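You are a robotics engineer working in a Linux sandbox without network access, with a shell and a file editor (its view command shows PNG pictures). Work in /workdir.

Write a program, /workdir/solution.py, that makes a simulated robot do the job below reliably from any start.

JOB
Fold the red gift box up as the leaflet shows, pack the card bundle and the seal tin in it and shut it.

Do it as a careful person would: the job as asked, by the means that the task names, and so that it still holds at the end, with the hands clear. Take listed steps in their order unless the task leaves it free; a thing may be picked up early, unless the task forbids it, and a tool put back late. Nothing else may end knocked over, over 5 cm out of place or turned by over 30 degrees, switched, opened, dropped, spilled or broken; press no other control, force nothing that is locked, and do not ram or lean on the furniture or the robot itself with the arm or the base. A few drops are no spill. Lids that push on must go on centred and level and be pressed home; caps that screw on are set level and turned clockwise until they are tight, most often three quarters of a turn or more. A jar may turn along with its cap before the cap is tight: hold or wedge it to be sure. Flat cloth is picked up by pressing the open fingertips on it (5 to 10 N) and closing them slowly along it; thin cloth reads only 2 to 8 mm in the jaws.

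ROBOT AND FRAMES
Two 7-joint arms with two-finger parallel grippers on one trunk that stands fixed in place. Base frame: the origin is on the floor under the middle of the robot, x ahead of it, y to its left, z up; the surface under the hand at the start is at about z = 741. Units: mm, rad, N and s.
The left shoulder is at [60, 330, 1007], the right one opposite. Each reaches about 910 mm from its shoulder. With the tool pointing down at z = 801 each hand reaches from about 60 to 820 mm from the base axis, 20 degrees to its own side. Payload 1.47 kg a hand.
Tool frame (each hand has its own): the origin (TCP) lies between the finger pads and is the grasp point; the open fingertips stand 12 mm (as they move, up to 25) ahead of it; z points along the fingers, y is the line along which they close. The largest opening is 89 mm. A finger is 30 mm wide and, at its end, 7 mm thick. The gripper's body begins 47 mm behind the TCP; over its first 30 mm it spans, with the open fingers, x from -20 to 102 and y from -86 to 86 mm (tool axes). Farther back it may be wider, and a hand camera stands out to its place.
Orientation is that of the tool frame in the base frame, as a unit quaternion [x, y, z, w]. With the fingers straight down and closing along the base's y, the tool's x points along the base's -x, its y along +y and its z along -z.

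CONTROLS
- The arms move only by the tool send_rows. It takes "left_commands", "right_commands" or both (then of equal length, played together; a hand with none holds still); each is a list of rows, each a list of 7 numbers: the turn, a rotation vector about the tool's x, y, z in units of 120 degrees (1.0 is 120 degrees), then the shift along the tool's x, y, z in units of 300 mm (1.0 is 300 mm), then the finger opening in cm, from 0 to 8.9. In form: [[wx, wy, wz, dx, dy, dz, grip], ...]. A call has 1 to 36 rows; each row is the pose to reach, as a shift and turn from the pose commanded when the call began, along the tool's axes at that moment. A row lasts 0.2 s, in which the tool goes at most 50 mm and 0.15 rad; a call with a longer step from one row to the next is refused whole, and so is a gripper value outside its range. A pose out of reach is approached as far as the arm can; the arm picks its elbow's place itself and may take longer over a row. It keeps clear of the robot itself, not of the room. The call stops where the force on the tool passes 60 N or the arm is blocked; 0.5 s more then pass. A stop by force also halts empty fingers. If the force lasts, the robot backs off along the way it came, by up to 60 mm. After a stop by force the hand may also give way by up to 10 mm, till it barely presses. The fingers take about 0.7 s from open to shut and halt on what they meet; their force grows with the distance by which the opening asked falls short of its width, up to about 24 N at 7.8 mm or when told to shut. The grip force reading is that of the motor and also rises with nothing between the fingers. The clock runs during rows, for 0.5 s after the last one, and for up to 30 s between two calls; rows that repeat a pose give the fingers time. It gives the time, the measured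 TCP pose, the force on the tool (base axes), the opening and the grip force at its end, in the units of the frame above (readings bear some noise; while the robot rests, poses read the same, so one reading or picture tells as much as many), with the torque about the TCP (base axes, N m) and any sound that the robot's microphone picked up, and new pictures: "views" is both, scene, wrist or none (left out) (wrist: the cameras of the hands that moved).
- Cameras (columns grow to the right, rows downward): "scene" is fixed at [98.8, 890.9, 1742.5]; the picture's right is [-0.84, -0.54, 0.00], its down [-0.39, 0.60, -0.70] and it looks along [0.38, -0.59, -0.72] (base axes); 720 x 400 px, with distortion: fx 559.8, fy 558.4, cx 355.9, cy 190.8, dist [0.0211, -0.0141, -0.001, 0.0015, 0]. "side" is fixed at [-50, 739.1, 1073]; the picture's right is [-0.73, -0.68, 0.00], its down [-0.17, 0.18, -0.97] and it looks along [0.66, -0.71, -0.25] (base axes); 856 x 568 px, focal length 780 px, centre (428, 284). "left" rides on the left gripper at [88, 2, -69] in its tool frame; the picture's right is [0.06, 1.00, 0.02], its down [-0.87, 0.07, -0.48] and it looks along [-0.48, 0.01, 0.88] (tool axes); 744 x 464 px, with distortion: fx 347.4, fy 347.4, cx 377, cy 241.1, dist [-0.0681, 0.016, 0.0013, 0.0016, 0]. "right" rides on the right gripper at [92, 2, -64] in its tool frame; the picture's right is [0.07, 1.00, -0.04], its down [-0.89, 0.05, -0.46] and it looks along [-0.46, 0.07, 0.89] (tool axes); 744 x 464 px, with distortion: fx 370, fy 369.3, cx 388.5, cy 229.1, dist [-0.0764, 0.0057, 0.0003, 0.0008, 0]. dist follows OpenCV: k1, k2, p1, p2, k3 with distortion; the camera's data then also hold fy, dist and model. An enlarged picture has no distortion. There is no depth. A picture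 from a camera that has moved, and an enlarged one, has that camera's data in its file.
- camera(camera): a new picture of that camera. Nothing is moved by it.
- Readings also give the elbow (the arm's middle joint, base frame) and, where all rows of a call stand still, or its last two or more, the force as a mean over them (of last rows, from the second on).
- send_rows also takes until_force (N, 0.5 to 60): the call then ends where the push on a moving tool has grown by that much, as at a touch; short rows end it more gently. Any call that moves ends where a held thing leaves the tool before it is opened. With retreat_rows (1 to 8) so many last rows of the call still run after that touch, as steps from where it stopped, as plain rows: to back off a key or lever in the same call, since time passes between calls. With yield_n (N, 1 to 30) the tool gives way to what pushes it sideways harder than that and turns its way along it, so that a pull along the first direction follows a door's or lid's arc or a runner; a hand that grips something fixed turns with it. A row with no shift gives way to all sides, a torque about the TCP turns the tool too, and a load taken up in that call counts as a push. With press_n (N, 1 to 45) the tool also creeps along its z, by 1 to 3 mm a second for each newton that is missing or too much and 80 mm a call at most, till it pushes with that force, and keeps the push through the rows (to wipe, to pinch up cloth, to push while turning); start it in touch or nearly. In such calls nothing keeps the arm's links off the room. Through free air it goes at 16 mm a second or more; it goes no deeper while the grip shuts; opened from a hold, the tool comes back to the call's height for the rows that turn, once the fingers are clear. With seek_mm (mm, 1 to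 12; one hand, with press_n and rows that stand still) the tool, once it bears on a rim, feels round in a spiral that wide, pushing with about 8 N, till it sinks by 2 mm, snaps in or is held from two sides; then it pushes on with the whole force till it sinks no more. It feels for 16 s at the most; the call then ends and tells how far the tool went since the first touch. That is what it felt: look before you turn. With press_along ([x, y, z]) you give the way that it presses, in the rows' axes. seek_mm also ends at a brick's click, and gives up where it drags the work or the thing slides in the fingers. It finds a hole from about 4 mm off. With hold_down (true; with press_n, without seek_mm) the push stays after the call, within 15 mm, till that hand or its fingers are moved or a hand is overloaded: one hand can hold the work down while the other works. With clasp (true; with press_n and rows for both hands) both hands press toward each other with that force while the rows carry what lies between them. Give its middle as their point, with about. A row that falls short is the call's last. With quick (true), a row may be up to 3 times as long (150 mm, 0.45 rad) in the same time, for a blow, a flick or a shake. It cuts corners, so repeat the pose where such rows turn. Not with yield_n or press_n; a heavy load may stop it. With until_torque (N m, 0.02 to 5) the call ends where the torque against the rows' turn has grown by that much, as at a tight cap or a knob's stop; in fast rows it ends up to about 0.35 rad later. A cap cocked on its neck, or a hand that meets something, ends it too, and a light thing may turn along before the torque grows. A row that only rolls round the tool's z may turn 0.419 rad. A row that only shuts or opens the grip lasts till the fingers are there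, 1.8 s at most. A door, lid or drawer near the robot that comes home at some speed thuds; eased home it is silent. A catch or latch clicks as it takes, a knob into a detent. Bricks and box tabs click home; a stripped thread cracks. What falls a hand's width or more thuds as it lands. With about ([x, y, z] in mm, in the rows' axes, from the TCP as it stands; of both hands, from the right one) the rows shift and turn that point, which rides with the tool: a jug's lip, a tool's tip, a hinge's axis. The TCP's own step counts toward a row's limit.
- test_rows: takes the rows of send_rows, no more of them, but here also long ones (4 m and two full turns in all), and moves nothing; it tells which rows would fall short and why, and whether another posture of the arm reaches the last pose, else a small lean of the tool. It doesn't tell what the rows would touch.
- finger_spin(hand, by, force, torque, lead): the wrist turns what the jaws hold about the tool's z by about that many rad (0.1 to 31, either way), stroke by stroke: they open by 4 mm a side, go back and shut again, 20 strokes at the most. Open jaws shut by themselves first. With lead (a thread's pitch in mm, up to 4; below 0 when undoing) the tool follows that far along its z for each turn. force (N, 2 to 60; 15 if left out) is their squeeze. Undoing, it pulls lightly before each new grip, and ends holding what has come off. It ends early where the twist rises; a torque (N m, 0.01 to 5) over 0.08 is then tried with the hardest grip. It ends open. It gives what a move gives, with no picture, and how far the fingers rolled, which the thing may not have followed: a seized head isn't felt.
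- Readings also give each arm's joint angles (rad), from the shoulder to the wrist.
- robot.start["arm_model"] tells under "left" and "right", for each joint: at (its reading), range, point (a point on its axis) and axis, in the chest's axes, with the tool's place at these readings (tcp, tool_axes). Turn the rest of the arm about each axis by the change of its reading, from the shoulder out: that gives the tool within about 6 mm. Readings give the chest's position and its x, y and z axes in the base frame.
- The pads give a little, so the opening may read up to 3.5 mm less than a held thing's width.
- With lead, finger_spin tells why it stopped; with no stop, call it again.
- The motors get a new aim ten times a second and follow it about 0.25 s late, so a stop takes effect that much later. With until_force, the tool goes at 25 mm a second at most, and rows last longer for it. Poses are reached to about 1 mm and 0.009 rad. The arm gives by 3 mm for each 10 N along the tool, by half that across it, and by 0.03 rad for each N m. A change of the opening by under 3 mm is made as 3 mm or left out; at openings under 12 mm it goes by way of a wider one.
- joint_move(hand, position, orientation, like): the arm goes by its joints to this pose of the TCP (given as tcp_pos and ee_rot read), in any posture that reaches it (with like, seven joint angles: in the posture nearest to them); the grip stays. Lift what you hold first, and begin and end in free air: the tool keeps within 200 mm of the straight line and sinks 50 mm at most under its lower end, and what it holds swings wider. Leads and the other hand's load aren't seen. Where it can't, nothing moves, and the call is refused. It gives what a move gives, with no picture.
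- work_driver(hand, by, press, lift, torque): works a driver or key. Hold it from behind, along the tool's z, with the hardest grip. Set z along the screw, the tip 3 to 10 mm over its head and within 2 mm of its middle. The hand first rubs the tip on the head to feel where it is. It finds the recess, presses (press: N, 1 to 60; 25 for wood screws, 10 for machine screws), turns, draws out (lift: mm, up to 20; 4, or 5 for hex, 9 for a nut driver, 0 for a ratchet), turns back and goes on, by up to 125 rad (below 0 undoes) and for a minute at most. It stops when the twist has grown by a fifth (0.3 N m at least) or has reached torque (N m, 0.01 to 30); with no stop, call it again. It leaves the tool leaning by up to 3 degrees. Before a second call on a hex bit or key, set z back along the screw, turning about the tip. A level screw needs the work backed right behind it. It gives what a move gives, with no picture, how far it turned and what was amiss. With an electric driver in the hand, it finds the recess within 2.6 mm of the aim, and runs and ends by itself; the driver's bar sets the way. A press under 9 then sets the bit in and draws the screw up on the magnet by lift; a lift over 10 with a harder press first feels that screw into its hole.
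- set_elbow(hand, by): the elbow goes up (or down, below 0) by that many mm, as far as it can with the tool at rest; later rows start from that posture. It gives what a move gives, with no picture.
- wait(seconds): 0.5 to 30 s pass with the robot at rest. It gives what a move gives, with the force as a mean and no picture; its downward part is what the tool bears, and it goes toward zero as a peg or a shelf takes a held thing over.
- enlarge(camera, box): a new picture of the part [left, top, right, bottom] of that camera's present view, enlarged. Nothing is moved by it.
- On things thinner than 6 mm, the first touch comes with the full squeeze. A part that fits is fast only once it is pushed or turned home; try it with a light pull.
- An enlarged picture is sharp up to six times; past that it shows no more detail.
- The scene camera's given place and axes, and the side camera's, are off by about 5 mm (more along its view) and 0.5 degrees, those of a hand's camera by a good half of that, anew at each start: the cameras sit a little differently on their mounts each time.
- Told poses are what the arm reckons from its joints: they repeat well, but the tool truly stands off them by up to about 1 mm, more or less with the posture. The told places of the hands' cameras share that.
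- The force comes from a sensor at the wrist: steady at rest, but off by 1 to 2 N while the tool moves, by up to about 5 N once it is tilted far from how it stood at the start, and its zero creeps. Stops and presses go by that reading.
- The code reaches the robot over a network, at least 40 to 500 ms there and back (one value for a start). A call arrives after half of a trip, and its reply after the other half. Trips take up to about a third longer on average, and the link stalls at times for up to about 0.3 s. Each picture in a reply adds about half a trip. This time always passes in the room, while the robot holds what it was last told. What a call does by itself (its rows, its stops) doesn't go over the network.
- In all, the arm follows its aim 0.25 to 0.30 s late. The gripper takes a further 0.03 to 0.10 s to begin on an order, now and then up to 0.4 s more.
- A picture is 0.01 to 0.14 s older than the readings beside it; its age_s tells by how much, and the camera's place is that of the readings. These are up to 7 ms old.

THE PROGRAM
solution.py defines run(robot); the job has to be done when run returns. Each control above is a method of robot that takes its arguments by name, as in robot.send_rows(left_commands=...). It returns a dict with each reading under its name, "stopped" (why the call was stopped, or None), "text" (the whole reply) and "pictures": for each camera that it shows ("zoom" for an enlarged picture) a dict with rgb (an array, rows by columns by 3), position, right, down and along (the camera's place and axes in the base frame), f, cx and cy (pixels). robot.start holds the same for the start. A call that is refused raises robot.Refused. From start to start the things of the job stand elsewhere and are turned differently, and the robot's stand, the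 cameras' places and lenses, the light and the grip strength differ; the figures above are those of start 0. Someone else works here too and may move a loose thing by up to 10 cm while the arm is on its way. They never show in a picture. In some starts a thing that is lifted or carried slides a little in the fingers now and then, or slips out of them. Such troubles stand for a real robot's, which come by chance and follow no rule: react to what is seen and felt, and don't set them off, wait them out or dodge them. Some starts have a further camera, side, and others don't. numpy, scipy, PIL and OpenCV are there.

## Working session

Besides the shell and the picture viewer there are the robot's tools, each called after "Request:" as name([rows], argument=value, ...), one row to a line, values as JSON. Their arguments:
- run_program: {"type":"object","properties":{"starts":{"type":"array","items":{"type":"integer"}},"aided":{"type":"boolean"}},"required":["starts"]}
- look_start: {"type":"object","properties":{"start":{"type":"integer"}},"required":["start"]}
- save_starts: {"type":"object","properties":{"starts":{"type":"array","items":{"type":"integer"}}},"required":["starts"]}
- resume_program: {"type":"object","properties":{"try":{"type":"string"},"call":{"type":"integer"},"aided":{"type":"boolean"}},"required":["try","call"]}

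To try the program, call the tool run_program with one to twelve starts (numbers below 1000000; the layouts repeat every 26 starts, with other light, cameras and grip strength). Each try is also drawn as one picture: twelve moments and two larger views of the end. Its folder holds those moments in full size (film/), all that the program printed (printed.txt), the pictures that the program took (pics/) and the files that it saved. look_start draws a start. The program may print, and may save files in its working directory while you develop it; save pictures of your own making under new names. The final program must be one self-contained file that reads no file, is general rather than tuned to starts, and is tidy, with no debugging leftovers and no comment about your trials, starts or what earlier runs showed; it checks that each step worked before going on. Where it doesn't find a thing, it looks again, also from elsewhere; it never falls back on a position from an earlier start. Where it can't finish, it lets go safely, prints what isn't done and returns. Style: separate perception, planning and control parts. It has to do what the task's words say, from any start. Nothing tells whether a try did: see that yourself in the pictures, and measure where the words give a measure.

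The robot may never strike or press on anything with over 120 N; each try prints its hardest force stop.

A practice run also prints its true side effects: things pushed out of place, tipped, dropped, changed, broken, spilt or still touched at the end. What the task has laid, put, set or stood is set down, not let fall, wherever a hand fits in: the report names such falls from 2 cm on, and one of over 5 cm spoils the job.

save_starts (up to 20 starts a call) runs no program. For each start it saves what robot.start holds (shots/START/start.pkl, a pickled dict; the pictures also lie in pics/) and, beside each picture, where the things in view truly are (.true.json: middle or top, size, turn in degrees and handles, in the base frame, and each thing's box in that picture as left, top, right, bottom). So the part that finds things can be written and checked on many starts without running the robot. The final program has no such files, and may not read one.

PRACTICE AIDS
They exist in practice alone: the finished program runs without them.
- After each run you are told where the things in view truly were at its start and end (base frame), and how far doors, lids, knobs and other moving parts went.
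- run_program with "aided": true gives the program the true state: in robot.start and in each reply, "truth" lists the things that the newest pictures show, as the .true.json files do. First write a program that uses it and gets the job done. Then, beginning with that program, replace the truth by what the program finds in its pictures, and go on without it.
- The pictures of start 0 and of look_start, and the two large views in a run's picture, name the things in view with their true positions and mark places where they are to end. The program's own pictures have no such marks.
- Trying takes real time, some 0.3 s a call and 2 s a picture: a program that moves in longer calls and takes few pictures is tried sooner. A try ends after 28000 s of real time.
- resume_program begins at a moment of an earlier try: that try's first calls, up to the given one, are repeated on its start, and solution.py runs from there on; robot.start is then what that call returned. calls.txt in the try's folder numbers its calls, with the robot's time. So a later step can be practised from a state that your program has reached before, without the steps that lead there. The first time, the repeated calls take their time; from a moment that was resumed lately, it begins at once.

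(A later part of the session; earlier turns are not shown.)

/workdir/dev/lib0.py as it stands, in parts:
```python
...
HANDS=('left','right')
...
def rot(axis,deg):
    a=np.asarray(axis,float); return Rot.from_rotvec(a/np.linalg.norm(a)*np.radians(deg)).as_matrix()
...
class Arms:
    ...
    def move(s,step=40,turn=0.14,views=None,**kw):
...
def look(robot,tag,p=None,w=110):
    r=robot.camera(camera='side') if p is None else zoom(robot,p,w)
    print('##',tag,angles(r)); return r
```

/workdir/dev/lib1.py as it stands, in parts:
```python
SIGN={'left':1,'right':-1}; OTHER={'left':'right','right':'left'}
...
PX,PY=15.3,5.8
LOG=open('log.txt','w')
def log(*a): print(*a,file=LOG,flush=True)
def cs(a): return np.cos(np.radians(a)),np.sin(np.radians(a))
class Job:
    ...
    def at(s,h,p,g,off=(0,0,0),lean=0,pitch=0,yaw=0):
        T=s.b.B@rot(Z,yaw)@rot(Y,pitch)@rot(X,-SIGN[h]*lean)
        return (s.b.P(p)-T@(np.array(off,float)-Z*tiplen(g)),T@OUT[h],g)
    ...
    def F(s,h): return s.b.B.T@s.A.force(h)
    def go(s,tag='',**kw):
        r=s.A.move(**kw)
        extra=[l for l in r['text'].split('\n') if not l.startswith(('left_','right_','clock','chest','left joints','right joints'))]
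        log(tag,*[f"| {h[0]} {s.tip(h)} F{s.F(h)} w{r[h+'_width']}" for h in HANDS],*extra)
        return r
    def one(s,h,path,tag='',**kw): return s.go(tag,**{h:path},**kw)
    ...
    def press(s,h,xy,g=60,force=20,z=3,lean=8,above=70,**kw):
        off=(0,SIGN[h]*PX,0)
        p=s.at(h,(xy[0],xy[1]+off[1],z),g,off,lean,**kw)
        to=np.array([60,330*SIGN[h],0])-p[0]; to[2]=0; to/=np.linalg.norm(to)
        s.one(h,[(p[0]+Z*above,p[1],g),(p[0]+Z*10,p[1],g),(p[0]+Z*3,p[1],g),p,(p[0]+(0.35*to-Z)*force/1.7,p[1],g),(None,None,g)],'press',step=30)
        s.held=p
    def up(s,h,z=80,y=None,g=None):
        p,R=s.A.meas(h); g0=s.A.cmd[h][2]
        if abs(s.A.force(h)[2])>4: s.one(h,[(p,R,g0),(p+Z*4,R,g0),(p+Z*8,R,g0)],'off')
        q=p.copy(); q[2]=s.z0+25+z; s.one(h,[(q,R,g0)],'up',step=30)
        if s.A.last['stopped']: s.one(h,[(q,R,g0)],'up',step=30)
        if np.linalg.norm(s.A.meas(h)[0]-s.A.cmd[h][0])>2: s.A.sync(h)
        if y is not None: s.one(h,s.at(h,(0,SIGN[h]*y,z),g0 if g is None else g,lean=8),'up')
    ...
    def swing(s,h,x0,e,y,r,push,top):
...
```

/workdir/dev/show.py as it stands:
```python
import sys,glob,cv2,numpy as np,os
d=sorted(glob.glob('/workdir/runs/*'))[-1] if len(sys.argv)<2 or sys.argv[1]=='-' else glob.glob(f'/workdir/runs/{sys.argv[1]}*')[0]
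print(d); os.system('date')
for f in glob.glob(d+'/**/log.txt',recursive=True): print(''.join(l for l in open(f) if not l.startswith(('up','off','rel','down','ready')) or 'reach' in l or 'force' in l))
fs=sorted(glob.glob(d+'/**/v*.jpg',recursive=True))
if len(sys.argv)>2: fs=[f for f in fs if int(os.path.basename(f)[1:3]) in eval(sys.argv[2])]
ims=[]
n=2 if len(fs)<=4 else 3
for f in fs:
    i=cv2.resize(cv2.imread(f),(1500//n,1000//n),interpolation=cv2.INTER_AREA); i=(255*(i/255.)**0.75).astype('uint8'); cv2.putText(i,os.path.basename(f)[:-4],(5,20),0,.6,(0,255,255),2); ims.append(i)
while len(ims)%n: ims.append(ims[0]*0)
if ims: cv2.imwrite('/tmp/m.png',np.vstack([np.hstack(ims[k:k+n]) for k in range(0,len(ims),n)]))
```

View /tmp/m.png

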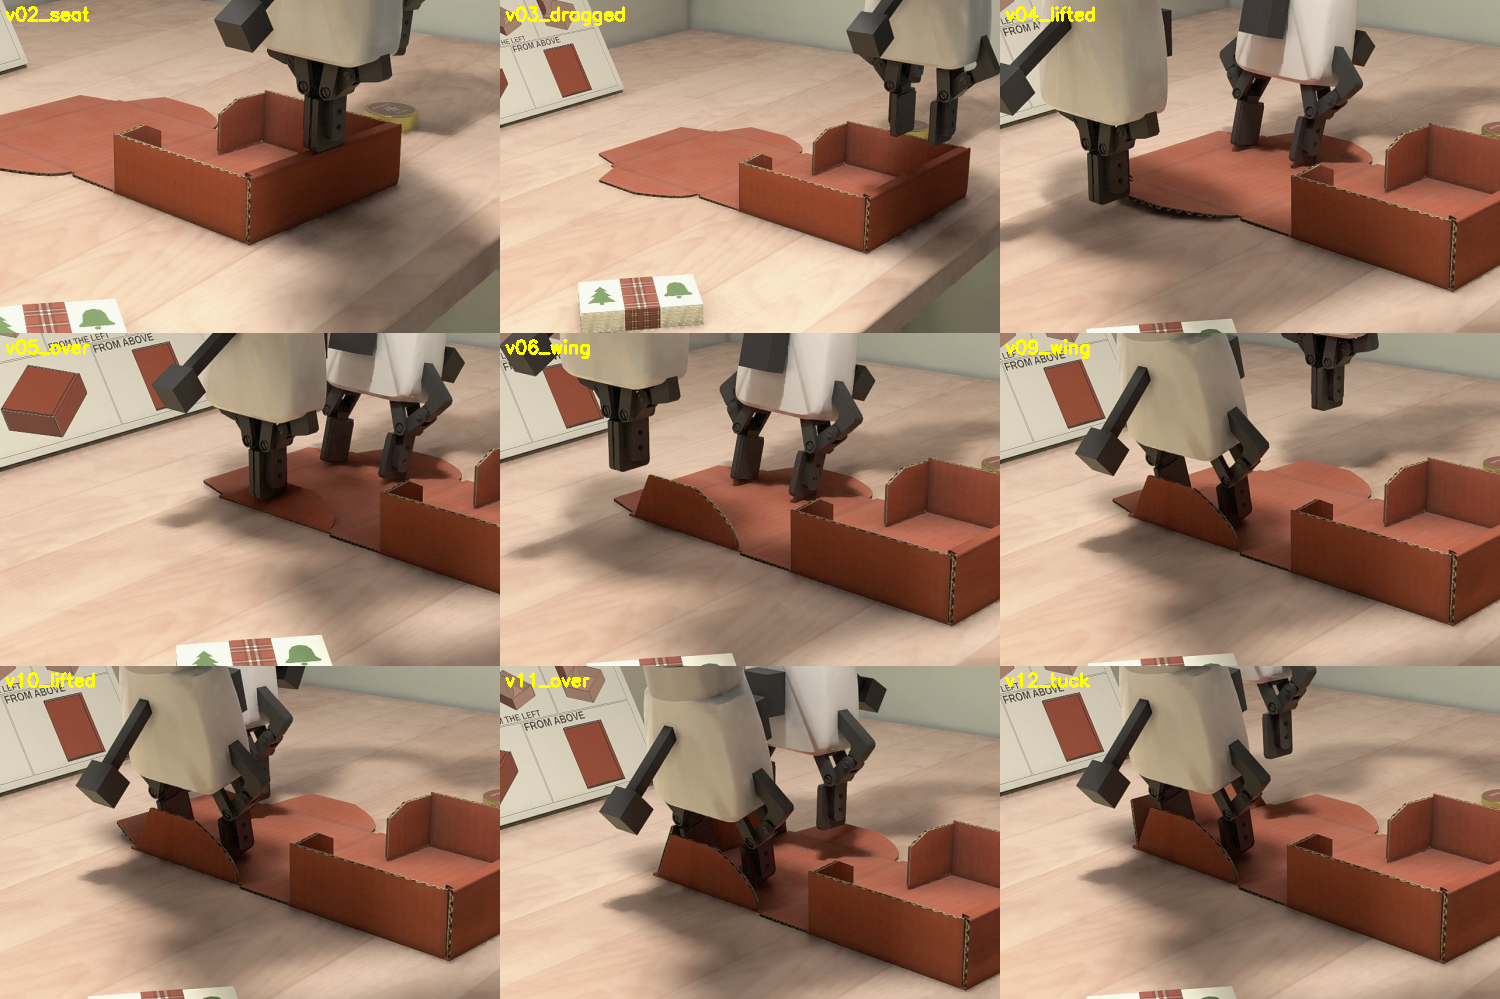

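```bash
cd /workdir/dev; cat >> lib1.py <<'E'
    def fold(s,h,hinge,r0,top,hold,yaw=0,push=11,need=4):
        k=SIGN[h]; hinge=np.array(hinge,float); out=rot(Z,yaw)@(k*Y); off=(0,-k*PX,0)
        def P(u,z): return s.at(h,hinge+out*u+Z*z,0,off,yaw=yaw)
        def arc(a,pre):
            c,n=cs(a); w=1-a/110
            return P(r0*c+n-pre*w,1.3+r0*n-c+min(1,a/5)*0.35*(need-push*w*n)/c)
        def face(a,r): c,n=cs(a); return P(r*c+1.5*n-2*n,1.5+r*n-1.5*c+c)
        r=r0*cs(52)[1]
        for attempt in range(3):
            pre=push/1.4
            s.one(h,[P(r0+7,z) for z in (60,10,3,1.1)],'down')
            s.one(h,[P(r0-pre,1.0)]*2,'pre',step=3)
            pre+=np.clip((push-s.F(h)@out)/1.4,-4,4)
            s.one(h,[P(r0-pre,0.8)]+[arc(a,pre) for a in (3,6,10,15,20,25,25)],'a25')
            if s.F(h)@out>2.5: break
            s.one(h,[P(r0+7,25)],'rel')
        else: assert False
        s.one(h,[arc(a,pre) for a in (34,43,52)]+[P(u,1.5+r) for u in np.linspace(r0*.5-5,0,4)]+[face(a,r) for a in np.linspace(100,top,8)]+[face(top,r)],'over')
        s.A.last=s.robot.wait(seconds=hold)
        s.look('over',hinge+Z*20,refit=False)
        s.one(h,[face(a,r) for a in np.linspace(top,70,6)]+[face(70,r0+25)],'rel')
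    def shut(s,h):
        b=s.b; H=b.H; L=b.D-9.6; o=OTHER[h]; k=SIGN[h]; x0=-b.D/2
        def G(z,g): return s.at(o,(x0+3.3,-k*(b.W/2-37),z),g,lean=40)
        s.one(o,[G(H+40,34),G(H+20,34),G(H-14,34),G(H-14,34)]+[G(H-14,0)]*3,'pinch')
        def P(x,z): return s.at(h,(x,k*10,z),60,(0,-k*PX,0),yaw=-k*90)
        def corner(f):
            t=f+8*f/90
            return P(b.D/2+H*cs(f)[0]+L*cs(t)[0]+1,1.5+H*cs(f)[1]+L*cs(t)[1]-18)
        def lid(t,dz=0): c,n=cs(t); r=L-18; return P(b.D/2-r*n+1.5*c-1.5,1.5+H+r*c+1.5*n+dz)
        x=b.D/2+H+L+8
        s.one(h,[P(x,190),P(x,25)],'behind')
        s.one(h,[corner(f) for f in np.linspace(13,80,14)]+[lid(t) for t in (5,10,15,22,22)],'raise'); s.look('raise',(30,0,70),130,refit=False)
        s.one(o,[G(H-14,30)]*3+[G(H+15,30),s.at(o,(x0-20,-k*190,H+40),30,lean=30)],'leave')
        for t0,t1 in ((22,55),(55,72),(72,82),(82,90)):
            s.one(h,[lid(t,-1) for t in np.linspace(t0,t1,6)]+[lid(t1,-1)],f'lid{t1}'); s.look(f'lid{t1}',refit=False)
        s.one(h,[lid(90,-8)]*3,'home',step=2); s.look('home',refit=False)
        s.A.last=s.robot.wait(seconds=5)
        s.one(h,[lid(90,z) for z in (-3,0,3,6,10,15,15)],'off'); s.look('off',refit=False)
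        s.one(h,[lid(t) for t in np.linspace(80,20,8)],'off'); s.look('end',refit=False)
E
cat > e6.py <<'E'
def run(robot):
    J=Job(robot,(48,741)); b=J.b; A=J.A; H=b.H; x0=-b.D/2
    J.look('start')
    J.up('right',y=170,g=0)
    h='left'
    J.one(h,[J.at(h,(x0+5,0,z),0) for z in (80,80,80,80,H+8,H+4)],'over')
    J.one(h,[J.at(h,(x0+3.5,1.5,H-8),0)]*3,'seat',step=2); J.look('seat')
    J.one(h,[J.at(h,(x0+3.3,0,H+12),0)],'up')
    J.one(h,[J.at(h,(x0+3.3,0,H+12),30)]*3+[J.at(h,(x0+3.3,0,18),30)]+[J.at(h,(x0+3.3,0,18),0)]*3,'pinch')
    b.o[:2]=400,30; b.B=np.eye(3)
    J.one(h,[J.at(h,(x0+3.3,0,18.5),0)]*2,'drag',step=10,turn=.05)
    J.one(h,[J.at(h,(x0+3.3,0,18.5),30)]*3+[J.at(h,(x0+3.3,0,80),30)],'open')
    xl=b.D/2+H; yw=b.W/2-4.5; L=b.D-9.6; xt=xl+L
    def away(h,z=80):
        J.up(h,z); J.one(h,J.at(h,(xl+80,SIGN[h]*170,z),0,lean=8),'up')
    away('left'); J.press('right',(5,-20),70,32,lean=0)
    J.swing('left',b.D/2,1,73,H+L+20,5,98); T=J.look('swung',(100,0,50),130)
    assert T['back wall']['now']>25
    def flat(a): c,n=cs(a); return J.at(h,(b.D/2+(H+116)*c-1.5*n,55,1.5+(H+116)*n+1.5*c),60,(36,PX,0),lean=14)
    J.up(h,190); J.one(h,[J.at(h,(120,40,190),60,lean=14)]+[flat(a) for a in np.linspace(55,3,12)],'flat')
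    J.press('left',(xl+80,40),60,30,lean=14,above=10); J.look('flat',(100,0,50),130)
    J.up('right',170); J.look('tilt',(100,0,50),130,refit=False)
    for h in HANDS[::-1]:
        o=OTHER[h]; k=SIGN[h]
        away(h,170 if h=='right' else 80)
        if h=='left': J.press(o,(xl+80,-k*40),60,30,lean=14)
        J.fold(h,(xl+85,k*yw,0),40,174,4); J.look('wing',(150,0,20),refit=False)
    J.up('right'); J.press('right',(xl+42,-45),56,30,lean=14)
    J.fold('left',(xt,45,0),40,176,9,yaw=-90,push=13,need=5); J.look('tuck',(150,0,20),refit=False)
    J.up('left',150); J.up('right',150); J.look('end',(100,0,50),130,refit=False)
E
cat lib0.py lib1.py e6.py > ../solution.py
```

```text
(no output)
```

Request:
resume_program(try="019_start0", call=95, aided=true)

```text
start 0: the program crashed; ended at 259 s after 22 calls; force stops 0; side effects: gift box is still touched; picture: runs/021_start0/film.png
truly, at the start (base frame, mm): red gift box middle [456.0, 4.0, 743.0], turned -108.0 degrees; card bundle middle [396.0, 317.0, 749.0], turned -128.0 degrees; red gift box inside top [458.0, 4.0, 744.0], turned -108.0 degrees; seal tin middle [467.0, -189.0, 749.0], turned -96.0 degrees; red gift box right side middle [422.0, -102.0, 743.0], turned to 0.0 degrees (shut 90.0, open 0.0); red gift box right back ear middle [511.0, -131.0, 743.0], turned to 0.0 degrees (shut 90.0, open 0.0); red gift box right front ear middle [329.0, -72.0, 743.0], turned to -0.0 degrees (shut 90.0, open 0.0); red gift box right lid wing middle [602.0, -149.0, 743.0], turned to 0.0 degrees (shut 90.0, open 0.0); red gift box left front ear middle [397.0, 141.0, 743.0], turned to -0.0 degrees (shut 90.0, open 0.0); red gift box back wall middle [546.0, -25.0, 743.0], turned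 to -0.0 degrees (shut 90.0, open 0.0); red gift box left side middle [491.0, 111.0, 743.0], turned to 0.0 degrees (shut 90.0, open 0.0); red gift box front wall middle [367.0, 33.0, 743.0], turned to -0.0 degrees (shut 90.0, open 0.0); red gift box wall top middle [341.0, 42.0, 743.0], turned to -0.0 degrees (shut 90.0, open 0.0); red gift box lid middle [630.0, -52.0, 743.0], turned to 0.0 degrees (shut 90.0, open 0.0); red gift box left back ear middle [580.0, 82.0, 743.0], turned to 0.0 degrees (shut 90.0, open 0.0); red gift box inner wall middle [315.0, 50.0, 743.0], turned to 0.0 degrees (shut 90.0, open 0.0)
truly, at the end (base frame, mm): red gift box middle [401.0, 30.0, 743.0], turned -90.0 degrees; card bundle middle [396.0, 317.0, 749.0], turned -128.0 degrees; red gift box inside top [403.0, 30.0, 744.0], turned -90.0 degrees; seal tin middle [467.0, -189.0, 749.0], turned -96.0 degrees; red gift box inner wall middle [338.0, 30.0, 767.0], turned to 94.5 degrees (shut 90.0, open 0.0); red gift box right side middle [401.0, -58.0, 767.0], turned to 89.0 degrees (shut 90.0, open 0.0); red gift box front wall middle [331.0, 30.0, 767.0], turned to 89.4 degrees (shut 90.0, open 0.0); red gift box right back ear middle [470.0, -32.0, 767.0], turned to 86.1 degrees (shut 90.0, open 0.0); red gift box wall top middle [334.0, 30.0, 791.0], turned to 84.6 degrees (shut 90.0, open 0.0); red gift box back wall middle [495.0, 30.0, 744.0], turned to 3.4 degrees (shut 90.0, open 0.0); red gift box left back ear middle [471.0, 92.0, 767.0], turned to 83.3 degrees (shut 90.0, open 0.0); red gift box left front ear middle [334.0, 87.0, 767.0], turned to 89.6 degrees (shut 90.0, open 0.0); red gift box left side middle [401.0, 118.0, 767.0], turned to 89.0 degrees (shut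 90.0, open 0.0); red gift box left lid wing middle [586.0, 131.0, 749.0], turned to 0.0 degrees (shut 90.0, open 0.0); red gift box lid middle [584.0, 30.0, 749.0], turned to -0.0 degrees (shut 90.0, open 0.0); red gift box right lid wing middle [587.0, -71.0, 749.0], turned to 0.0 degrees (shut 90.0, open 0.0)
truly, parts that move: red gift box right side turns from 90 (shut) to 0 (open) degrees: 0 at the start, 0 to 89 on the way, 89 at the end; red gift box right back ear turns from 90 (shut) to 0 (open) degrees: 0 at the start, 0 to 86.1 on the way, 86.1 at the end; red gift box right front ear turns from 90 (shut) to 0 (open) degrees: -0 at the start, -0 to 90.7 on the way, 89.6 at the end; red gift box right lid wing turns from 90 (shut) to 0 (open) degrees: 0 at the start, 0 to 0 on the way, 0 at the end; red gift box left front ear turns from 90 (shut) to 0 (open) degrees: -0 at the start, -0 to 90.7 on the way, 89.6 at the end; red gift box back wall turns from 90 (shut) to 0 (open) degrees: -0 at the start, -0.1 to 11.9 on the way, 3.4 at the end; red gift box left side turns from 90 (shut) to 0 (open) degrees: 0 at the start, 0 to 89 on the way, 89 at the end; red gift box front wall turns from 90 (shut) to 0 (open) degrees: -0 at the start, -0 to 90.6 on the way, 89.4 at the end
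Traceback (most recent call last):
  File "solution.py", line 275, in run
    assert T['back wall']['now']>25
           ^^^^^^^^^^^^^^^^^^^^^^^^
AssertionError
```

```bash
cd /workdir; python dev/show.py - "(3,4,5,9,10,12)" | tail -n +5
```

```text
seat | l [-63.1  -0.6  51.3] F[-3.   3.1 19.6] w0.0 | r [  -0.1 -169.4   80.1] F[-0.4  0.2 -0.1] w0.0 heard: click, click
## 2 seat t 226.8 [461, 27] -95 0 fw=91 iw=95 lfe=91 rfe=91 wt=84
pinch | l [-65.9  -0.7  18.1] F[-0.   0.1 -0.1] w9.5 | r [   0.2 -169.4   79.9] F[-0.2  0.4 -0.2] w0.0
drag | l [-65.9  -0.9  18. ] F[ 0.3  0.3 -0.1] w9.5 | r [  46.4 -171.8   79.9] F[-0.4  0.  -0.1] w0.0
open | l [-66.3  -0.1  80.6] F[0.  0.2 0.3] w29.5 | r [  46.4 -171.8   79.9] F[-0.4  0.1  0.1] w0.0
press | l [197.8 170.4  80.1] F[ 0.  -0.5 -0.2] w0.0 | r [  5.6 -18.6   2.2] F[-3.4 -3.1 30.6] w75.2
pre | l [274.6  87.9   1. ] F[-0.8  3.4  2.2] w0.0 | r [  5.6 -18.6   2.2] F[-3.5 -3.1 30.7] w75.2
a3 | l [274.3  87.5  10.2] F[ 1.4  2.5 -0.7] w0.0 | r [  5.7 -18.6   2.2] F[-3.5 -3.1 30.7] w75.2
a20 | l [263.3  86.3  66.8] F[ 0.8  3.2 -0.9] w0.0 | r [  5.7 -18.7   2.2] F[-3.6 -3.  30.5] w75.2
a50 | l [204.4  82.8 152.6] F[ 0.5  0.  -0.2] w0.0 | r [  5.8 -18.7   2.2] F[-3.5 -3.5 30.6] w75.2
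a98 | l [ 48.8  80.1 197.2] F[ 0.3  0.1 -0.1] w0.0 | r [  5.8 -18.7   2.2] F[-3.2 -3.2 30.2] w75.2
## 3 swung t 258.7 [401, 30] -90 0 bw=3 fw=89 iw=94 lfe=90 llw=0 rfe=90 wt=85
```

View /tmp/m.png

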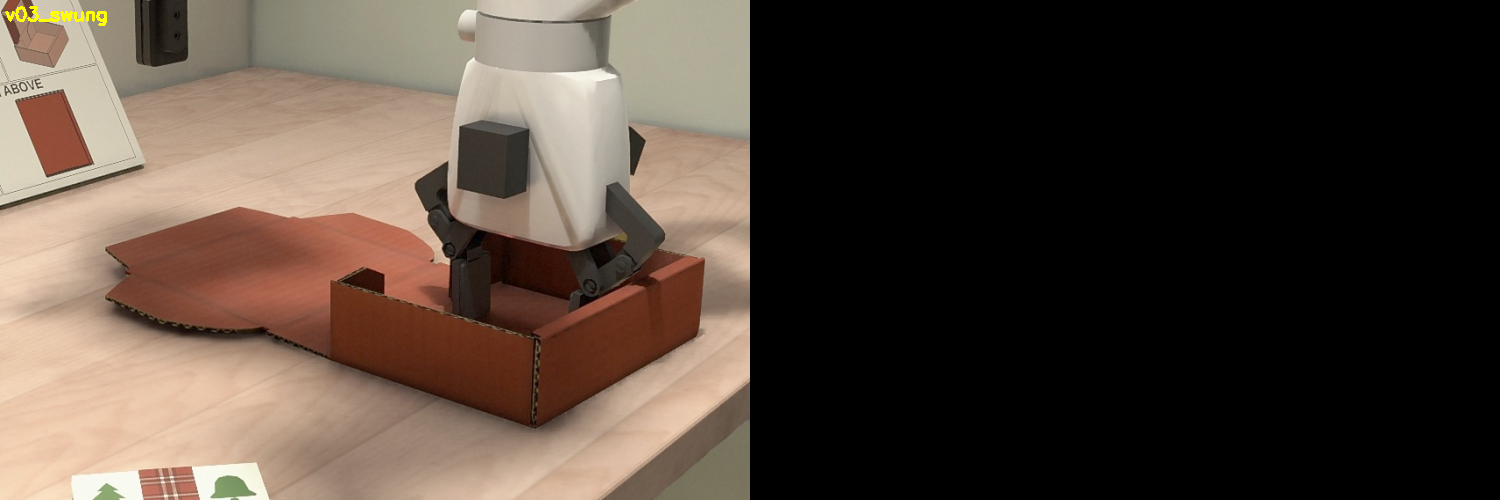

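```bash
cd /workdir/dev; python - <<'E'
s=open('lib1.py').read()
a=s.index("    def fold("); b=s.index("    def shut(")
s=s[:a]+'''    def pusher(s,h,hinge,yaw):
        k=SIGN[h]; hinge=np.array(hinge,float); out=rot(Z,yaw)@(k*Y); off=(0,-k*PX,0)
        return out,lambda u,z: s.at(h,hinge+out*u+Z*z,0,off,yaw=yaw)
    def prise(s,h,hinge,r0,top,yaw=0,push=11):
        out,P=s.pusher(h,hinge,yaw)
        def arc(a,pre):
            c,n=cs(a); return P(r0*c+n-pre*(1-a/100),1.6+r0*n-c)
        for attempt in range(3):
            pre=push/1.4
            s.one(h,[P(r0+7,z) for z in (60,10,3,1.1)],'down')
            s.one(h,[P(r0-pre,1.0)]*2,'pre',step=3)
            pre+=np.clip((push-s.F(h)@out)/1.3,-4,4)
            s.one(h,[P(r0-pre,0.8)]+[arc(a*top,pre) for a in (.05,.1,.2,.3,.45,.6,.8,1,1)],'lift')
            f=s.F(h)@out
            s.one(h,[arc(top*.6,pre*.7),arc(top*.4,0),arc(top*.4,-9)],'rel',step=12)
            if f>2: return
        assert False
    def fold(s,h,hinge,r0,top,hold,yaw=0,lap=9,pre=4):
        out,P=s.pusher(h,hinge,yaw); r=r0-lap
        def edge(a): c,n=cs(a); return P(r0*c+1.5*n-pre,max(1.1,1.5+r0*n-lap))
        def face(a,r): c,n=cs(a); return P(r*c-n,1.5+r*n-.5*c)
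        a0=np.degrees(lap/r0)*.6
        s.one(h,[P(r0+7,5),P(r0+7,1.1)]+[edge(a) for a in np.linspace(a0,85,12)]+[face(a,r) for a in np.linspace(95,top,int(top-95)//12+2)]+[face(top,r)],'over')
        s.A.last=s.robot.wait(seconds=hold); log('held',s.F(h))
        s.look('over',np.array(hinge)+Z*30,refit=False)
        s.one(h,[face(a,r) for a in np.linspace(top,top*.4,7)]+[face(top*.4,r0+25)],'rel')
'''+s[b:]
open('lib1.py','w').write(s)
s=open('e6.py').read()
s=s.replace("J.press('right',(5,-20),70,32,lean=0)","J.press('right',(10,0),50,26,lean=0)")
s=s.replace("J.swing('left',b.D/2,1,73,H+L+20,5,98);","J.prise(h,(b.D/2,30,0),H+L+40,20,-90,6); J.look('prised',(100,0,50),130); J.fold(h,(b.D/2,30,0),H+L+40,100,.5,-90,14);")
s=s.replace("J.fold(h,(xl+85,k*yw,0),40,174,4);","J.prise(h,(xl+85,k*yw,0),40,45); J.fold(h,(xl+85,k*yw,0),40,174,4);")
s=s.replace("J.fold('left',(xt,45,0),40,176,9,yaw=-90,push=13,need=5);","J.prise('left',(xt,45,0),40,45,-90,13); J.fold('left',(xt,45,0),40,176,9,-90);")
open('e6.py','w').write(s)
E
cat lib0.py lib1.py e6.py > ../solution.py
```

```text
(no output)
```

Request:
resume_program(try="019_start0", call=95, aided=true)

```text
start 0: the program crashed; ended at 261 s after 24 calls; force stops 0; side effects: gift box is still touched; picture: runs/022_start0/film.png
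truly, at the start (base frame, mm): red gift box middle [456.0, 4.0, 743.0], turned -108.0 degrees; card bundle middle [396.0, 317.0, 749.0], turned -128.0 degrees; red gift box inside top [458.0, 4.0, 744.0], turned -108.0 degrees; seal tin middle [467.0, -189.0, 749.0], turned -96.0 degrees; red gift box right side middle [422.0, -102.0, 743.0], turned to 0.0 degrees (shut 90.0, open 0.0); red gift box right back ear middle [511.0, -131.0, 743.0], turned to 0.0 degrees (shut 90.0, open 0.0); red gift box right front ear middle [329.0, -72.0, 743.0], turned to -0.0 degrees (shut 90.0, open 0.0); red gift box right lid wing middle [602.0, -149.0, 743.0], turned to 0.0 degrees (shut 90.0, open 0.0); red gift box left front ear middle [397.0, 141.0, 743.0], turned to -0.0 degrees (shut 90.0, open 0.0); red gift box back wall middle [546.0, -25.0, 743.0], turned to -0.0 degrees (shut 90.0, open 0.0); red gift box left side middle [491.0, 111.0, 743.0], turned to 0.0 degrees (shut 90.0, open 0.0); red gift box front wall middle [367.0, 33.0, 743.0], turned to -0.0 degrees (shut 90.0, open 0.0); red gift box wall top middle [341.0, 42.0, 743.0], turned to -0.0 degrees (shut 90.0, open 0.0); red gift box lid middle [630.0, -52.0, 743.0], turned to 0.0 degrees (shut 90.0, open 0.0); red gift box left back ear middle [580.0, 82.0, 743.0], turned to 0.0 degrees (shut 90.0, open 0.0); red gift box inner wall middle [315.0, 50.0, 743.0], turned to 0.0 degrees (shut 90.0, open 0.0)
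truly, at the end (base frame, mm): red gift box middle [401.0, 30.0, 743.0], turned -90.0 degrees; card bundle middle [396.0, 317.0, 749.0], turned -128.0 degrees; red gift box inside top [403.0, 30.0, 744.0], turned -90.0 degrees; seal tin middle [467.0, -189.0, 749.0], turned -96.0 degrees; red gift box inner wall middle [338.0, 30.0, 767.0], turned to 94.5 degrees (shut 90.0, open 0.0); red gift box front wall middle [331.0, 30.0, 767.0], turned to 89.4 degrees (shut 90.0, open 0.0); red gift box wall top middle [334.0, 30.0, 791.0], turned to 84.6 degrees (shut 90.0, open 0.0); red gift box left back ear middle [470.0, 92.0, 767.0], turned to 83.3 degrees (shut 90.0, open 0.0); red gift box left side middle [400.0, 119.0, 767.0], turned to 89.0 degrees (shut 90.0, open 0.0); red gift box right back ear middle [470.0, -31.0, 767.0], turned to 86.1 degrees (shut 90.0, open 0.0); red gift box back wall middle [495.0, 31.0, 743.0], turned to 0.0 degrees (shut 90.0, open 0.0); red gift box right side middle [401.0, -58.0, 767.0], turned to 89.0 degrees (shut 90.0, open 0.0); red gift box left front ear middle [334.0, 87.0, 767.0], turned to 89.6 degrees (shut 90.0, open 0.0); red gift box right front ear middle [334.0, -27.0, 767.0], turned to 89.6 degrees (shut 90.0, open 0.0); red gift box lid flap middle [666.0, 32.0, 767.0], turned to 0.9 degrees (shut 90.0, open 0.0); red gift box lid middle [583.0, 32.0, 753.0], turned to 9.3 degrees (shut 90.0, open 0.0)
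truly, parts that move: red gift box right side turns from 90 (shut) to 0 (open) degrees: 0 at the start, 0 to 89 on the way, 89 at the end; red gift box right back ear turns from 90 (shut) to 0 (open) degrees: 0 at the start, 0 to 86.1 on the way, 86.1 at the end; red gift box right front ear turns from 90 (shut) to 0 (open) degrees: -0 at the start, -0 to 90.7 on the way, 89.6 at the end; red gift box right lid wing turns from 90 (shut) to 0 (open) degrees: 0 at the start, 0 to 0 on the way, 0 at the end; red gift box left front ear turns from 90 (shut) to 0 (open) degrees: -0 at the start, -0 to 90.7 on the way, 89.6 at the end; red gift box back wall turns from 90 (shut) to 0 (open) degrees: -0 at the start, -0.1 to 11.1 on the way, 0 at the end; red gift box left side turns from 90 (shut) to 0 (open) degrees: 0 at the start, 0 to 89 on the way, 89 at the end; red gift box front wall turns from 90 (shut) to 0 (open) degrees: -0 at the start, -0 to 90.6 on the way, 89.4 at the end
Traceback (most recent call last):
  File "solution.py", line 280, in run
    assert T['back wall']['now']>25
           ^^^^^^^^^^^^^^^^^^^^^^^^
AssertionError
```

```bash
cd /workdir; python dev/show.py - "(3,4,5,6,7,11,12,13,14)" | tail -n +10
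```

```text
press | l [197.9 170.4  79.7] F[-0.1 -0.4 -0.2] w0.0 | r [10.8  2.   2.6] F[-2.4 -1.7 24.4] w52.5
pre | l [302.9  30.5   4.2] F[ 7.  -1.3 -0.1] w0.0 | r [10.8  2.1  2.6] F[-2.5 -1.5 25. ] w52.5
lift | l [289.2  30.8  75.8] F[3.6 0.3 0.6] w0.0 | r [10.8  2.1  2.6] F[-2.6 -1.4 24.5] w52.5
## 3 prised t 252.6 [401, 30] -90 0 fw=89 iw=94 lfe=90 lf=1 rfe=90 wt=85
over | l [ 64.7  30.1 205.4] F[ 0.3  0.4 -0.2] w0.0 | r [9.7 2.2 2.6] F[-2.2 -1.2 24.1] w52.5 left hand out of reach, approached as far as the arm can: row 16 (row 16: the arm would meet the other arm; short by 16.0 mm and 0.0 rad)
held [ 0.1  0.2 -0.4]
## 4 over t 257.9 [401, 30] -90 0 llw=0 l=9
## 5 swung t 261.1 [401, 30] -90 0 lf=1
```

View /tmp/m.png

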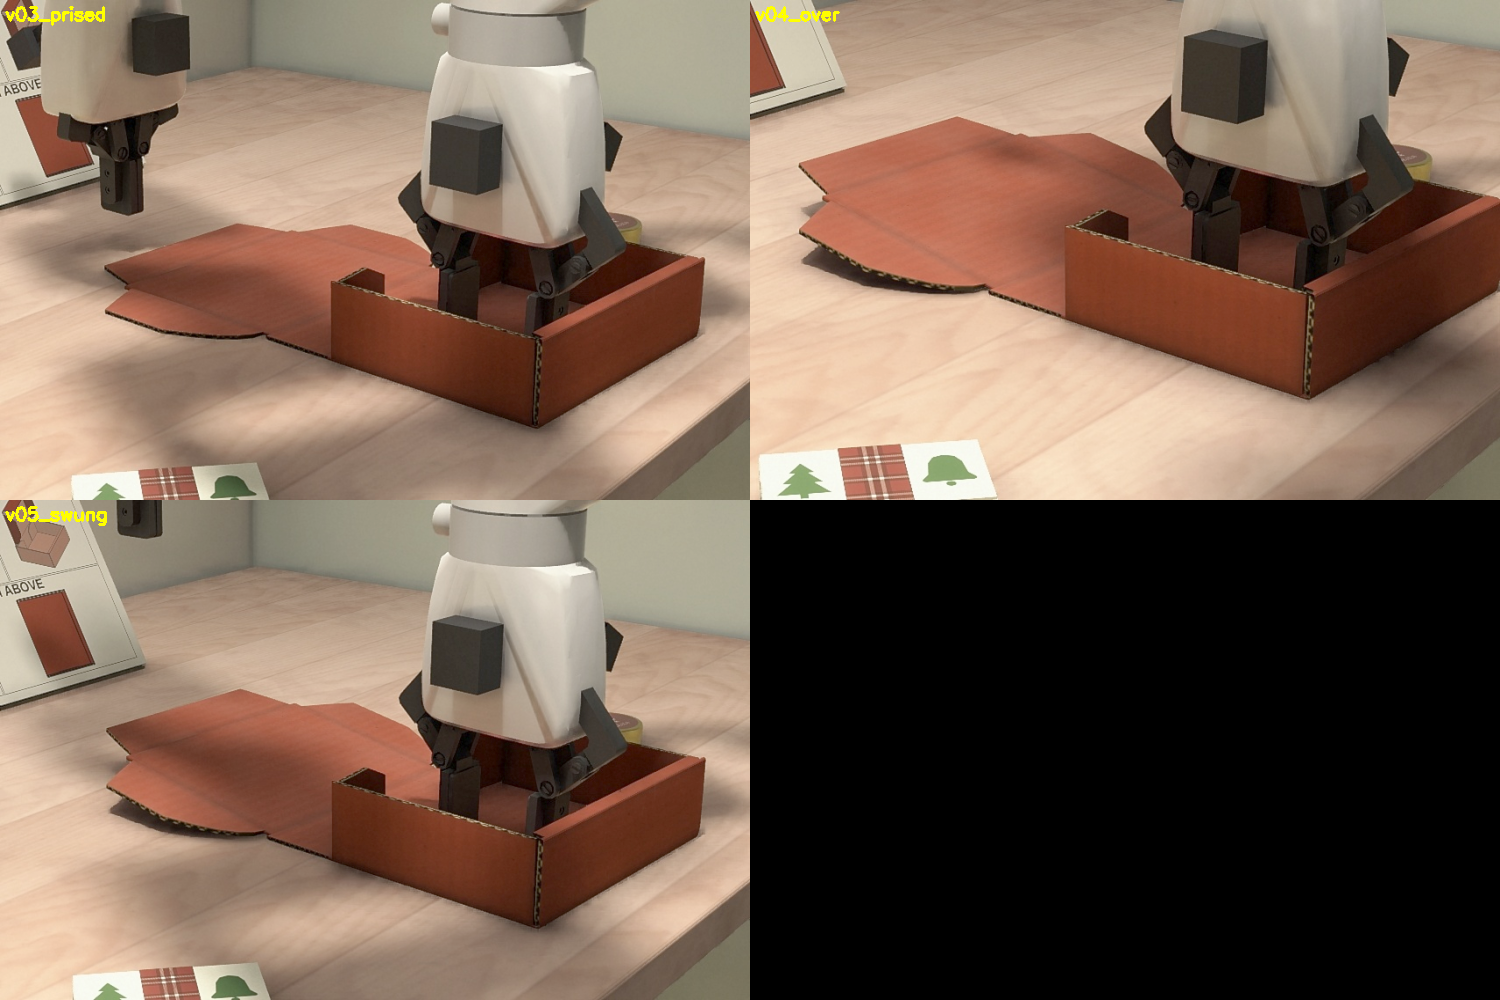

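```bash
cd /workdir/dev; python - <<'E'
s=open('lib1.py').read()
s+='''    def scoop(s,h,y,a,dy=0):
        b=s.b; k=SIGN[h]; r=b.H+0.65*(b.D-9.6); c,n=cs(a)
        return s.at(h,(b.D/2+r*c+1.5*n+12,k*(y-12+dy),r*n-27),0,yaw=-90*k,pitch=-43)
'''
s=s.replace("        r=s.A.move(**kw)\n","        r=s.A.move(**kw)\n        DATA.append((tag,dict(s.A.cmd),{k:v for k,v in r.items() if k not in('pictures','truth')})); pickle.dump(DATA,open('data.pkl','wb'))\n")
s=s.replace("LOG=open(","import pickle\nDATA=[]\nLOG=open(")
s=s.replace("""        def arc(a,pre):
            c,n=cs(a); return P(r0*c+n-pre*(1-a/100),1.6+r0*n-c)""","""        to=P(r0,0)[0]-[60,330*SIGN[h],0]; to[2]=0; dz=-0.45*push*(s.b.B@out)@to/np.linalg.norm(to) if yaw else 0
        def arc(a,pre):
            c,n=cs(a); return P(r0*c+n-pre*(1-a/100),1.6+r0*n-c+dz*(pre>0))""").replace("[P(r0-pre,1.0)]*2","[P(r0,1.0)]+[P(r0-pre,1.0+dz)]*2").replace("[P(r0-pre,0.8)]+[arc(a*top","[P(r0-pre,0.8+dz)]+[arc(a*top")
open('lib1.py','w').write(s)
s=open('e6.py').read()
a=s.index("    J.up('right',y=170"); b=s.index("    assert T['back wall']")
s=s[:a]+'''    J.up('left',y=170,g=0)
    h='right'
    J.one(h,[J.at(h,(x0+5,0,z),0) for z in (80,80,80,80,H+8,H+4)],'over')
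    J.one(h,[J.at(h,(x0+2,-2,H-8),0)]*3,'seat',step=2); J.look('seat')
    def G(z,g): return J.at('right',(x0+3.3,0,z),g)
    J.one(h,[G(H+12,0)],'up')
    J.one(h,[G(H+12,30)]*3+[G(14,30)]+[G(14,0)]*3,'pinch')
    b.o[:2]=400,30; b.B=np.eye(3)
    J.one(h,[G(14.5,0),G(90,0)],'drag',step=10,turn=.05)
    xl=b.D/2+H; yw=b.W/2-4.5; L=b.D-9.6; xt=xl+L
    def away(h,z=80):
        J.up(h,z); J.one(h,J.at(h,(xl+80,SIGN[h]*170,z),0,lean=8),'up')
    h='left'
    J.one(h,[J.scoop(h,yw+40,45,60),J.scoop(h,yw+40,21,40),J.scoop(h,yw+40,21)],'under'); J.look('under',(100,0,50),130,refit=False)
    J.one('right',[G(20,0),G(14,0),G(10,0),G(10,0)],'lower',step=12); J.look('lower',(100,0,50),130,refit=False)
    J.one(h,[J.scoop(h,yw+40,a) for a in np.linspace(21,98,14)]+[J.scoop(h,yw+40,98)],'swing'); J.look('swing',(100,0,50),130,refit=False)
    J.one(h,[J.scoop(h,yw+40,a) for a in np.linspace(98,30,8)]+[J.scoop(h,yw+40,30,40),J.at(h,(150,200,190),60,lean=14)],'rel'); T=J.look('swung',(100,0,50),130)
'''+s[b:]
s=s.replace("J.up(h,190); ","").replace("    J.up('right',170);","""    J.one('right',[G(14,0),G(14,50),G(14,50),G(14,50)],'open'); J.look('open',(100,0,50),130,refit=False)
    J.up('right',170);""")
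open('e6.py','w').write(s)
E
cat lib0.py lib1.py e6.py > ../solution.py
```

```text
(no output)
```

Request:
resume_program(try="019_start0", call=95, aided=true)

```text
start 0: the program ran to its end; ended at 359 s after 69 calls; force stops 0; side effects: none; picture: runs/023_start0/film.png
truly, at the start (base frame, mm): red gift box middle [456.0, 4.0, 743.0], turned -108.0 degrees; card bundle middle [396.0, 317.0, 749.0], turned -128.0 degrees; red gift box inside top [458.0, 4.0, 744.0], turned -108.0 degrees; seal tin middle [467.0, -189.0, 749.0], turned -96.0 degrees; red gift box right side middle [422.0, -102.0, 743.0], turned to 0.0 degrees (shut 90.0, open 0.0); red gift box right back ear middle [511.0, -131.0, 743.0], turned to 0.0 degrees (shut 90.0, open 0.0); red gift box right front ear middle [329.0, -72.0, 743.0], turned to -0.0 degrees (shut 90.0, open 0.0); red gift box right lid wing middle [602.0, -149.0, 743.0], turned to 0.0 degrees (shut 90.0, open 0.0); red gift box left front ear middle [397.0, 141.0, 743.0], turned to -0.0 degrees (shut 90.0, open 0.0); red gift box back wall middle [546.0, -25.0, 743.0], turned to -0.0 degrees (shut 90.0, open 0.0); red gift box left side middle [491.0, 111.0, 743.0], turned to 0.0 degrees (shut 90.0, open 0.0); red gift box front wall middle [367.0, 33.0, 743.0], turned to -0.0 degrees (shut 90.0, open 0.0); red gift box wall top middle [341.0, 42.0, 743.0], turned to -0.0 degrees (shut 90.0, open 0.0); red gift box lid middle [630.0, -52.0, 743.0], turned to 0.0 degrees (shut 90.0, open 0.0); red gift box left back ear middle [580.0, 82.0, 743.0], turned to 0.0 degrees (shut 90.0, open 0.0); red gift box inner wall middle [315.0, 50.0, 743.0], turned to 0.0 degrees (shut 90.0, open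 0.0)
truly, at the end (base frame, mm): red gift box middle [399.0, 27.0, 743.0], turned -89.0 degrees; card bundle middle [396.0, 317.0, 749.0], turned -128.0 degrees; red gift box inside top [401.0, 27.0, 744.0], turned -89.0 degrees; seal tin middle [467.0, -189.0, 749.0], turned -96.0 degrees; red gift box lid flap middle [637.0, 32.0, 788.0], turned to 103.1 degrees (shut 90.0, open 0.0); red gift box right lid wing middle [582.0, -50.0, 777.0], turned to 100.8 degrees (shut 90.0, open 0.0); red gift box lid middle [580.0, 31.0, 760.0], turned to -0.1 degrees (shut 90.0, open 0.0); red gift box right back ear middle [469.0, -33.0, 767.0], turned to 86.0 degrees (shut 90.0, open 0.0); red gift box left lid wing middle [579.0, 111.0, 777.0], turned to 100.7 degrees (shut 90.0, open 0.0); red gift box back wall middle [493.0, 29.0, 746.0], turned to 8.8 degrees (shut 90.0, open 0.0); red gift box left back ear middle [468.0, 90.0, 767.0], turned to 83.2 degrees (shut 90.0, open 0.0); red gift box right side middle [401.0, -61.0, 767.0], turned to 89.0 degrees (shut 90.0, open 0.0); red gift box left side middle [397.0, 115.0, 767.0], turned to 89.0 degrees (shut 90.0, open 0.0); red gift box wall top middle [332.0, 26.0, 791.0], turned to 85.3 degrees (shut 90.0, open 0.0); leaflet middle [947.0, 109.0, 874.0], turned -86.0 degrees; red gift box right front ear middle [333.0, -31.0, 767.0], turned to 89.6 degrees (shut 90.0, open 0.0)
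truly, parts that move: red gift box right side turns from 90 (shut) to 0 (open) degrees: 0 at the start, 0 to 89.1 on the way, 89 at the end; red gift box right back ear turns from 90 (shut) to 0 (open) degrees: 0 at the start, 0 to 90.1 on the way, 86 at the end; red gift box right front ear turns from 90 (shut) to 0 (open) degrees: -0 at the start, -0 to 90 on the way, 89.6 at the end; red gift box right lid wing turns from 90 (shut) to 0 (open) degrees: 0 at the start, 0 to 172 on the way, 100.8 at the end; red gift box left front ear turns from 90 (shut) to 0 (open) degrees: -0 at the start, -0 to 90 on the way, 89.6 at the end; red gift box back wall turns from 90 (shut) to 0 (open) degrees: -0 at the start, -0.8 to 90.6 on the way, 8.8 at the end; red gift box left side turns from 90 (shut) to 0 (open) degrees: 0 at the start, 0 to 89.1 on the way, 89 at the end; red gift box front wall turns from 90 (shut) to 0 (open) degrees: -0 at the start, -0 to 90.5 on the way, 89.4 at the end
```

```bash
cd /workdir; python dev/show.py - "(3,4,5,6,7,9,13,14,16)" | tail -n +7
```

```text
pinch | l [ -1.1 169.9  80.2] F[ 0.  -0.5  0.1] w0.0 | r [-66.    0.1  13.8] F[-0.2  0.4  3. ] w9.5
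drag | l [ 75.8 166.3  80.2] F[-0.1 -0.2 -0.2] w0.0 | r [-66.6   0.6  89.4] F[ 0.   0.2 -0.3] w9.5
under | l [207.1 111.4  20.9] F[-0.1 -1.7  1.2] w0.0 | r [-66.6   0.4  89.1] F[ 0.1  0.2 -0.3] w9.5
## 3 under t 238.4 [400, 29, 818] -90 iw=95 lf=0 wt=86
lower | l [206.6 111.8  20.1] F[ 0.  -0.4 -0.6] w0.0 | r [-66.    1.2  13.6] F[-0.6 -0.6  7.9] w9.5
## 4 lower t 241.1 [401, 28, 745] -91 2 llw=3 l=7
swing | l [ 66.1 112.5 104.5] F[ 3.6 -0.1  0.3] w0.0 | r [-67.1   1.1  13.8] F[-3.2 -2.3 10.3] w9.5
## 5 swing t 245.0 [400, 29, 745] -90 bw=91 lbe=90 llw=9 l=14 rbe=90
## 6 swung t 250.0 [401, 30] -90 0 bw=36 lbe=84 llw=2 l=0 rbe=86
flat | l [198.3  39.8  15.9] F[-0.1 -0.6  0.4] w60.0 | r [-67.    1.7  12.9] F[0.  1.9 9.1] w9.5
press | l [198.3  40.1   7.1] F[-2.8 -0.4 24. ] w62.5 | r [-66.6   1.3  13. ] F[ 0.6 -0.2  8.1] w9.5
## 7 flat t 256.9 [401, 30] -90 0 bw=0 lbe=83 lf=0
open | l [198.3  40.1   7.1] F[-3.3 -0.2 23.9] w62.5 | r [-66.8  -0.1  14. ] F[0.  0.3 0. ] w50.0
## 8 open t 258.5 [401, 30, 748] -90 4 bw=4 fw=89 iw=94 wt=85
## 9 tilt t 261.4 [401, 30, 748] -90 llw=1 rbe=86 rlw=0
pre | l [198.3  40.1   7.1] F[-3.1 -0.2 23.8] w62.5 | r [ 203.4 -138.9    0.5] F[ -3.7 -10.5   3.8] w0.0
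lift | l [198.4  40.2   7.1] F[-3.3 -0.3 23.7] w62.5 | r [ 203.2 -123.3   29. ] F[-0.1  0.3  0. ] w0.0
pre | l [198.4  40.2   7.1] F[-3.3 -0.3 23.8] w62.5 | r [ 203.5 -138.8    0.4] F[-1.8 -9.4  2.8] w0.0
lift | l [198.5  40.2   7. ] F[-3.3 -0.4 24. ] w62.5 | r [ 203.9 -127.3   27.1] F[ 0.8 -4.3 -1. ] w0.0
over | l [198.4  40.3   7. ] F[-2.9 -0.4 23.6] w62.5 | r [204.  -67.9   7.4] F[-0.2 -2.8  4.1] w0.0
held [-0.4 -2.6  4.2]
## 10 over t 290.8 [401, 30, 748] -90 ls=89 rlw=172 rs=89
## 11 wing t 293.4 [401, 30, 748] -90 rlw=101
press | l [197.2 169.8  80. ] F[-0.3 -0.3  0.1] w0.0 | r [198.1 -40.5   5.9] F[-3.1 -1.3 22.8] w63.5
pre | l [202.8 136.5   1. ] F[-1.   6.7  1.1] w0.0 | r [198.1 -40.5   5.9] F[-3.2 -1.  23.1] w63.5
lift | l [202.8 126.7  28.1] F[-0.8  5.  -0.9] w0.0 | r [198.1 -40.5   5.9] F[-3.2 -1.6 23.2] w63.5
over | l [203.3  66.5   8. ] F[-1.3  1.2  2.6] w0.0 | r [198.1 -40.5   5.9] F[-3.1 -1.4 23. ] w63.5
held [-1.6  1.   2.9]
## 12 over t 318.1 [402, 30, 751] -90 7 bw=7 llw=172 rfe=90
## 13 wing t 321.4 [402, 30, 751] -90 llw=101
press | l [203.5 120.8  62.1] F[-0.4  0.5 -0.2] w0.0 | r [159.5 -45.3   5.7] F[-2.7 -0.7 23. ] w59.2
pre | l [301.9  46.8   1.3] F[ 9.8 -0.2  2.6] w0.0 | r [159.1 -45.    5.7] F[-3.5 -0.8 23.7] w59.2
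lift | l [291.2  49.3  26. ] F[6.9 2.4 0.1] w0.0 | r [158.4 -44.7   5.8] F[-4.2 -0.9 23.6] w59.2
over | l [233.2  44.1   7.7] F[-1.2  0.5  4. ] w0.0 | r [158.4 -44.7   5.8] F[-4.1 -0.6 23.4] w59.2
held [-1.   0.2  3.8]
## 14 over t 351.8 [400, 27, 752] -89 8 bw=8 lf=172
## 15 tuck t 354.4 [400, 27, 752] -89 lf=103
## 16 end t 358.7 [399, 27] -89 0 bw=9
```

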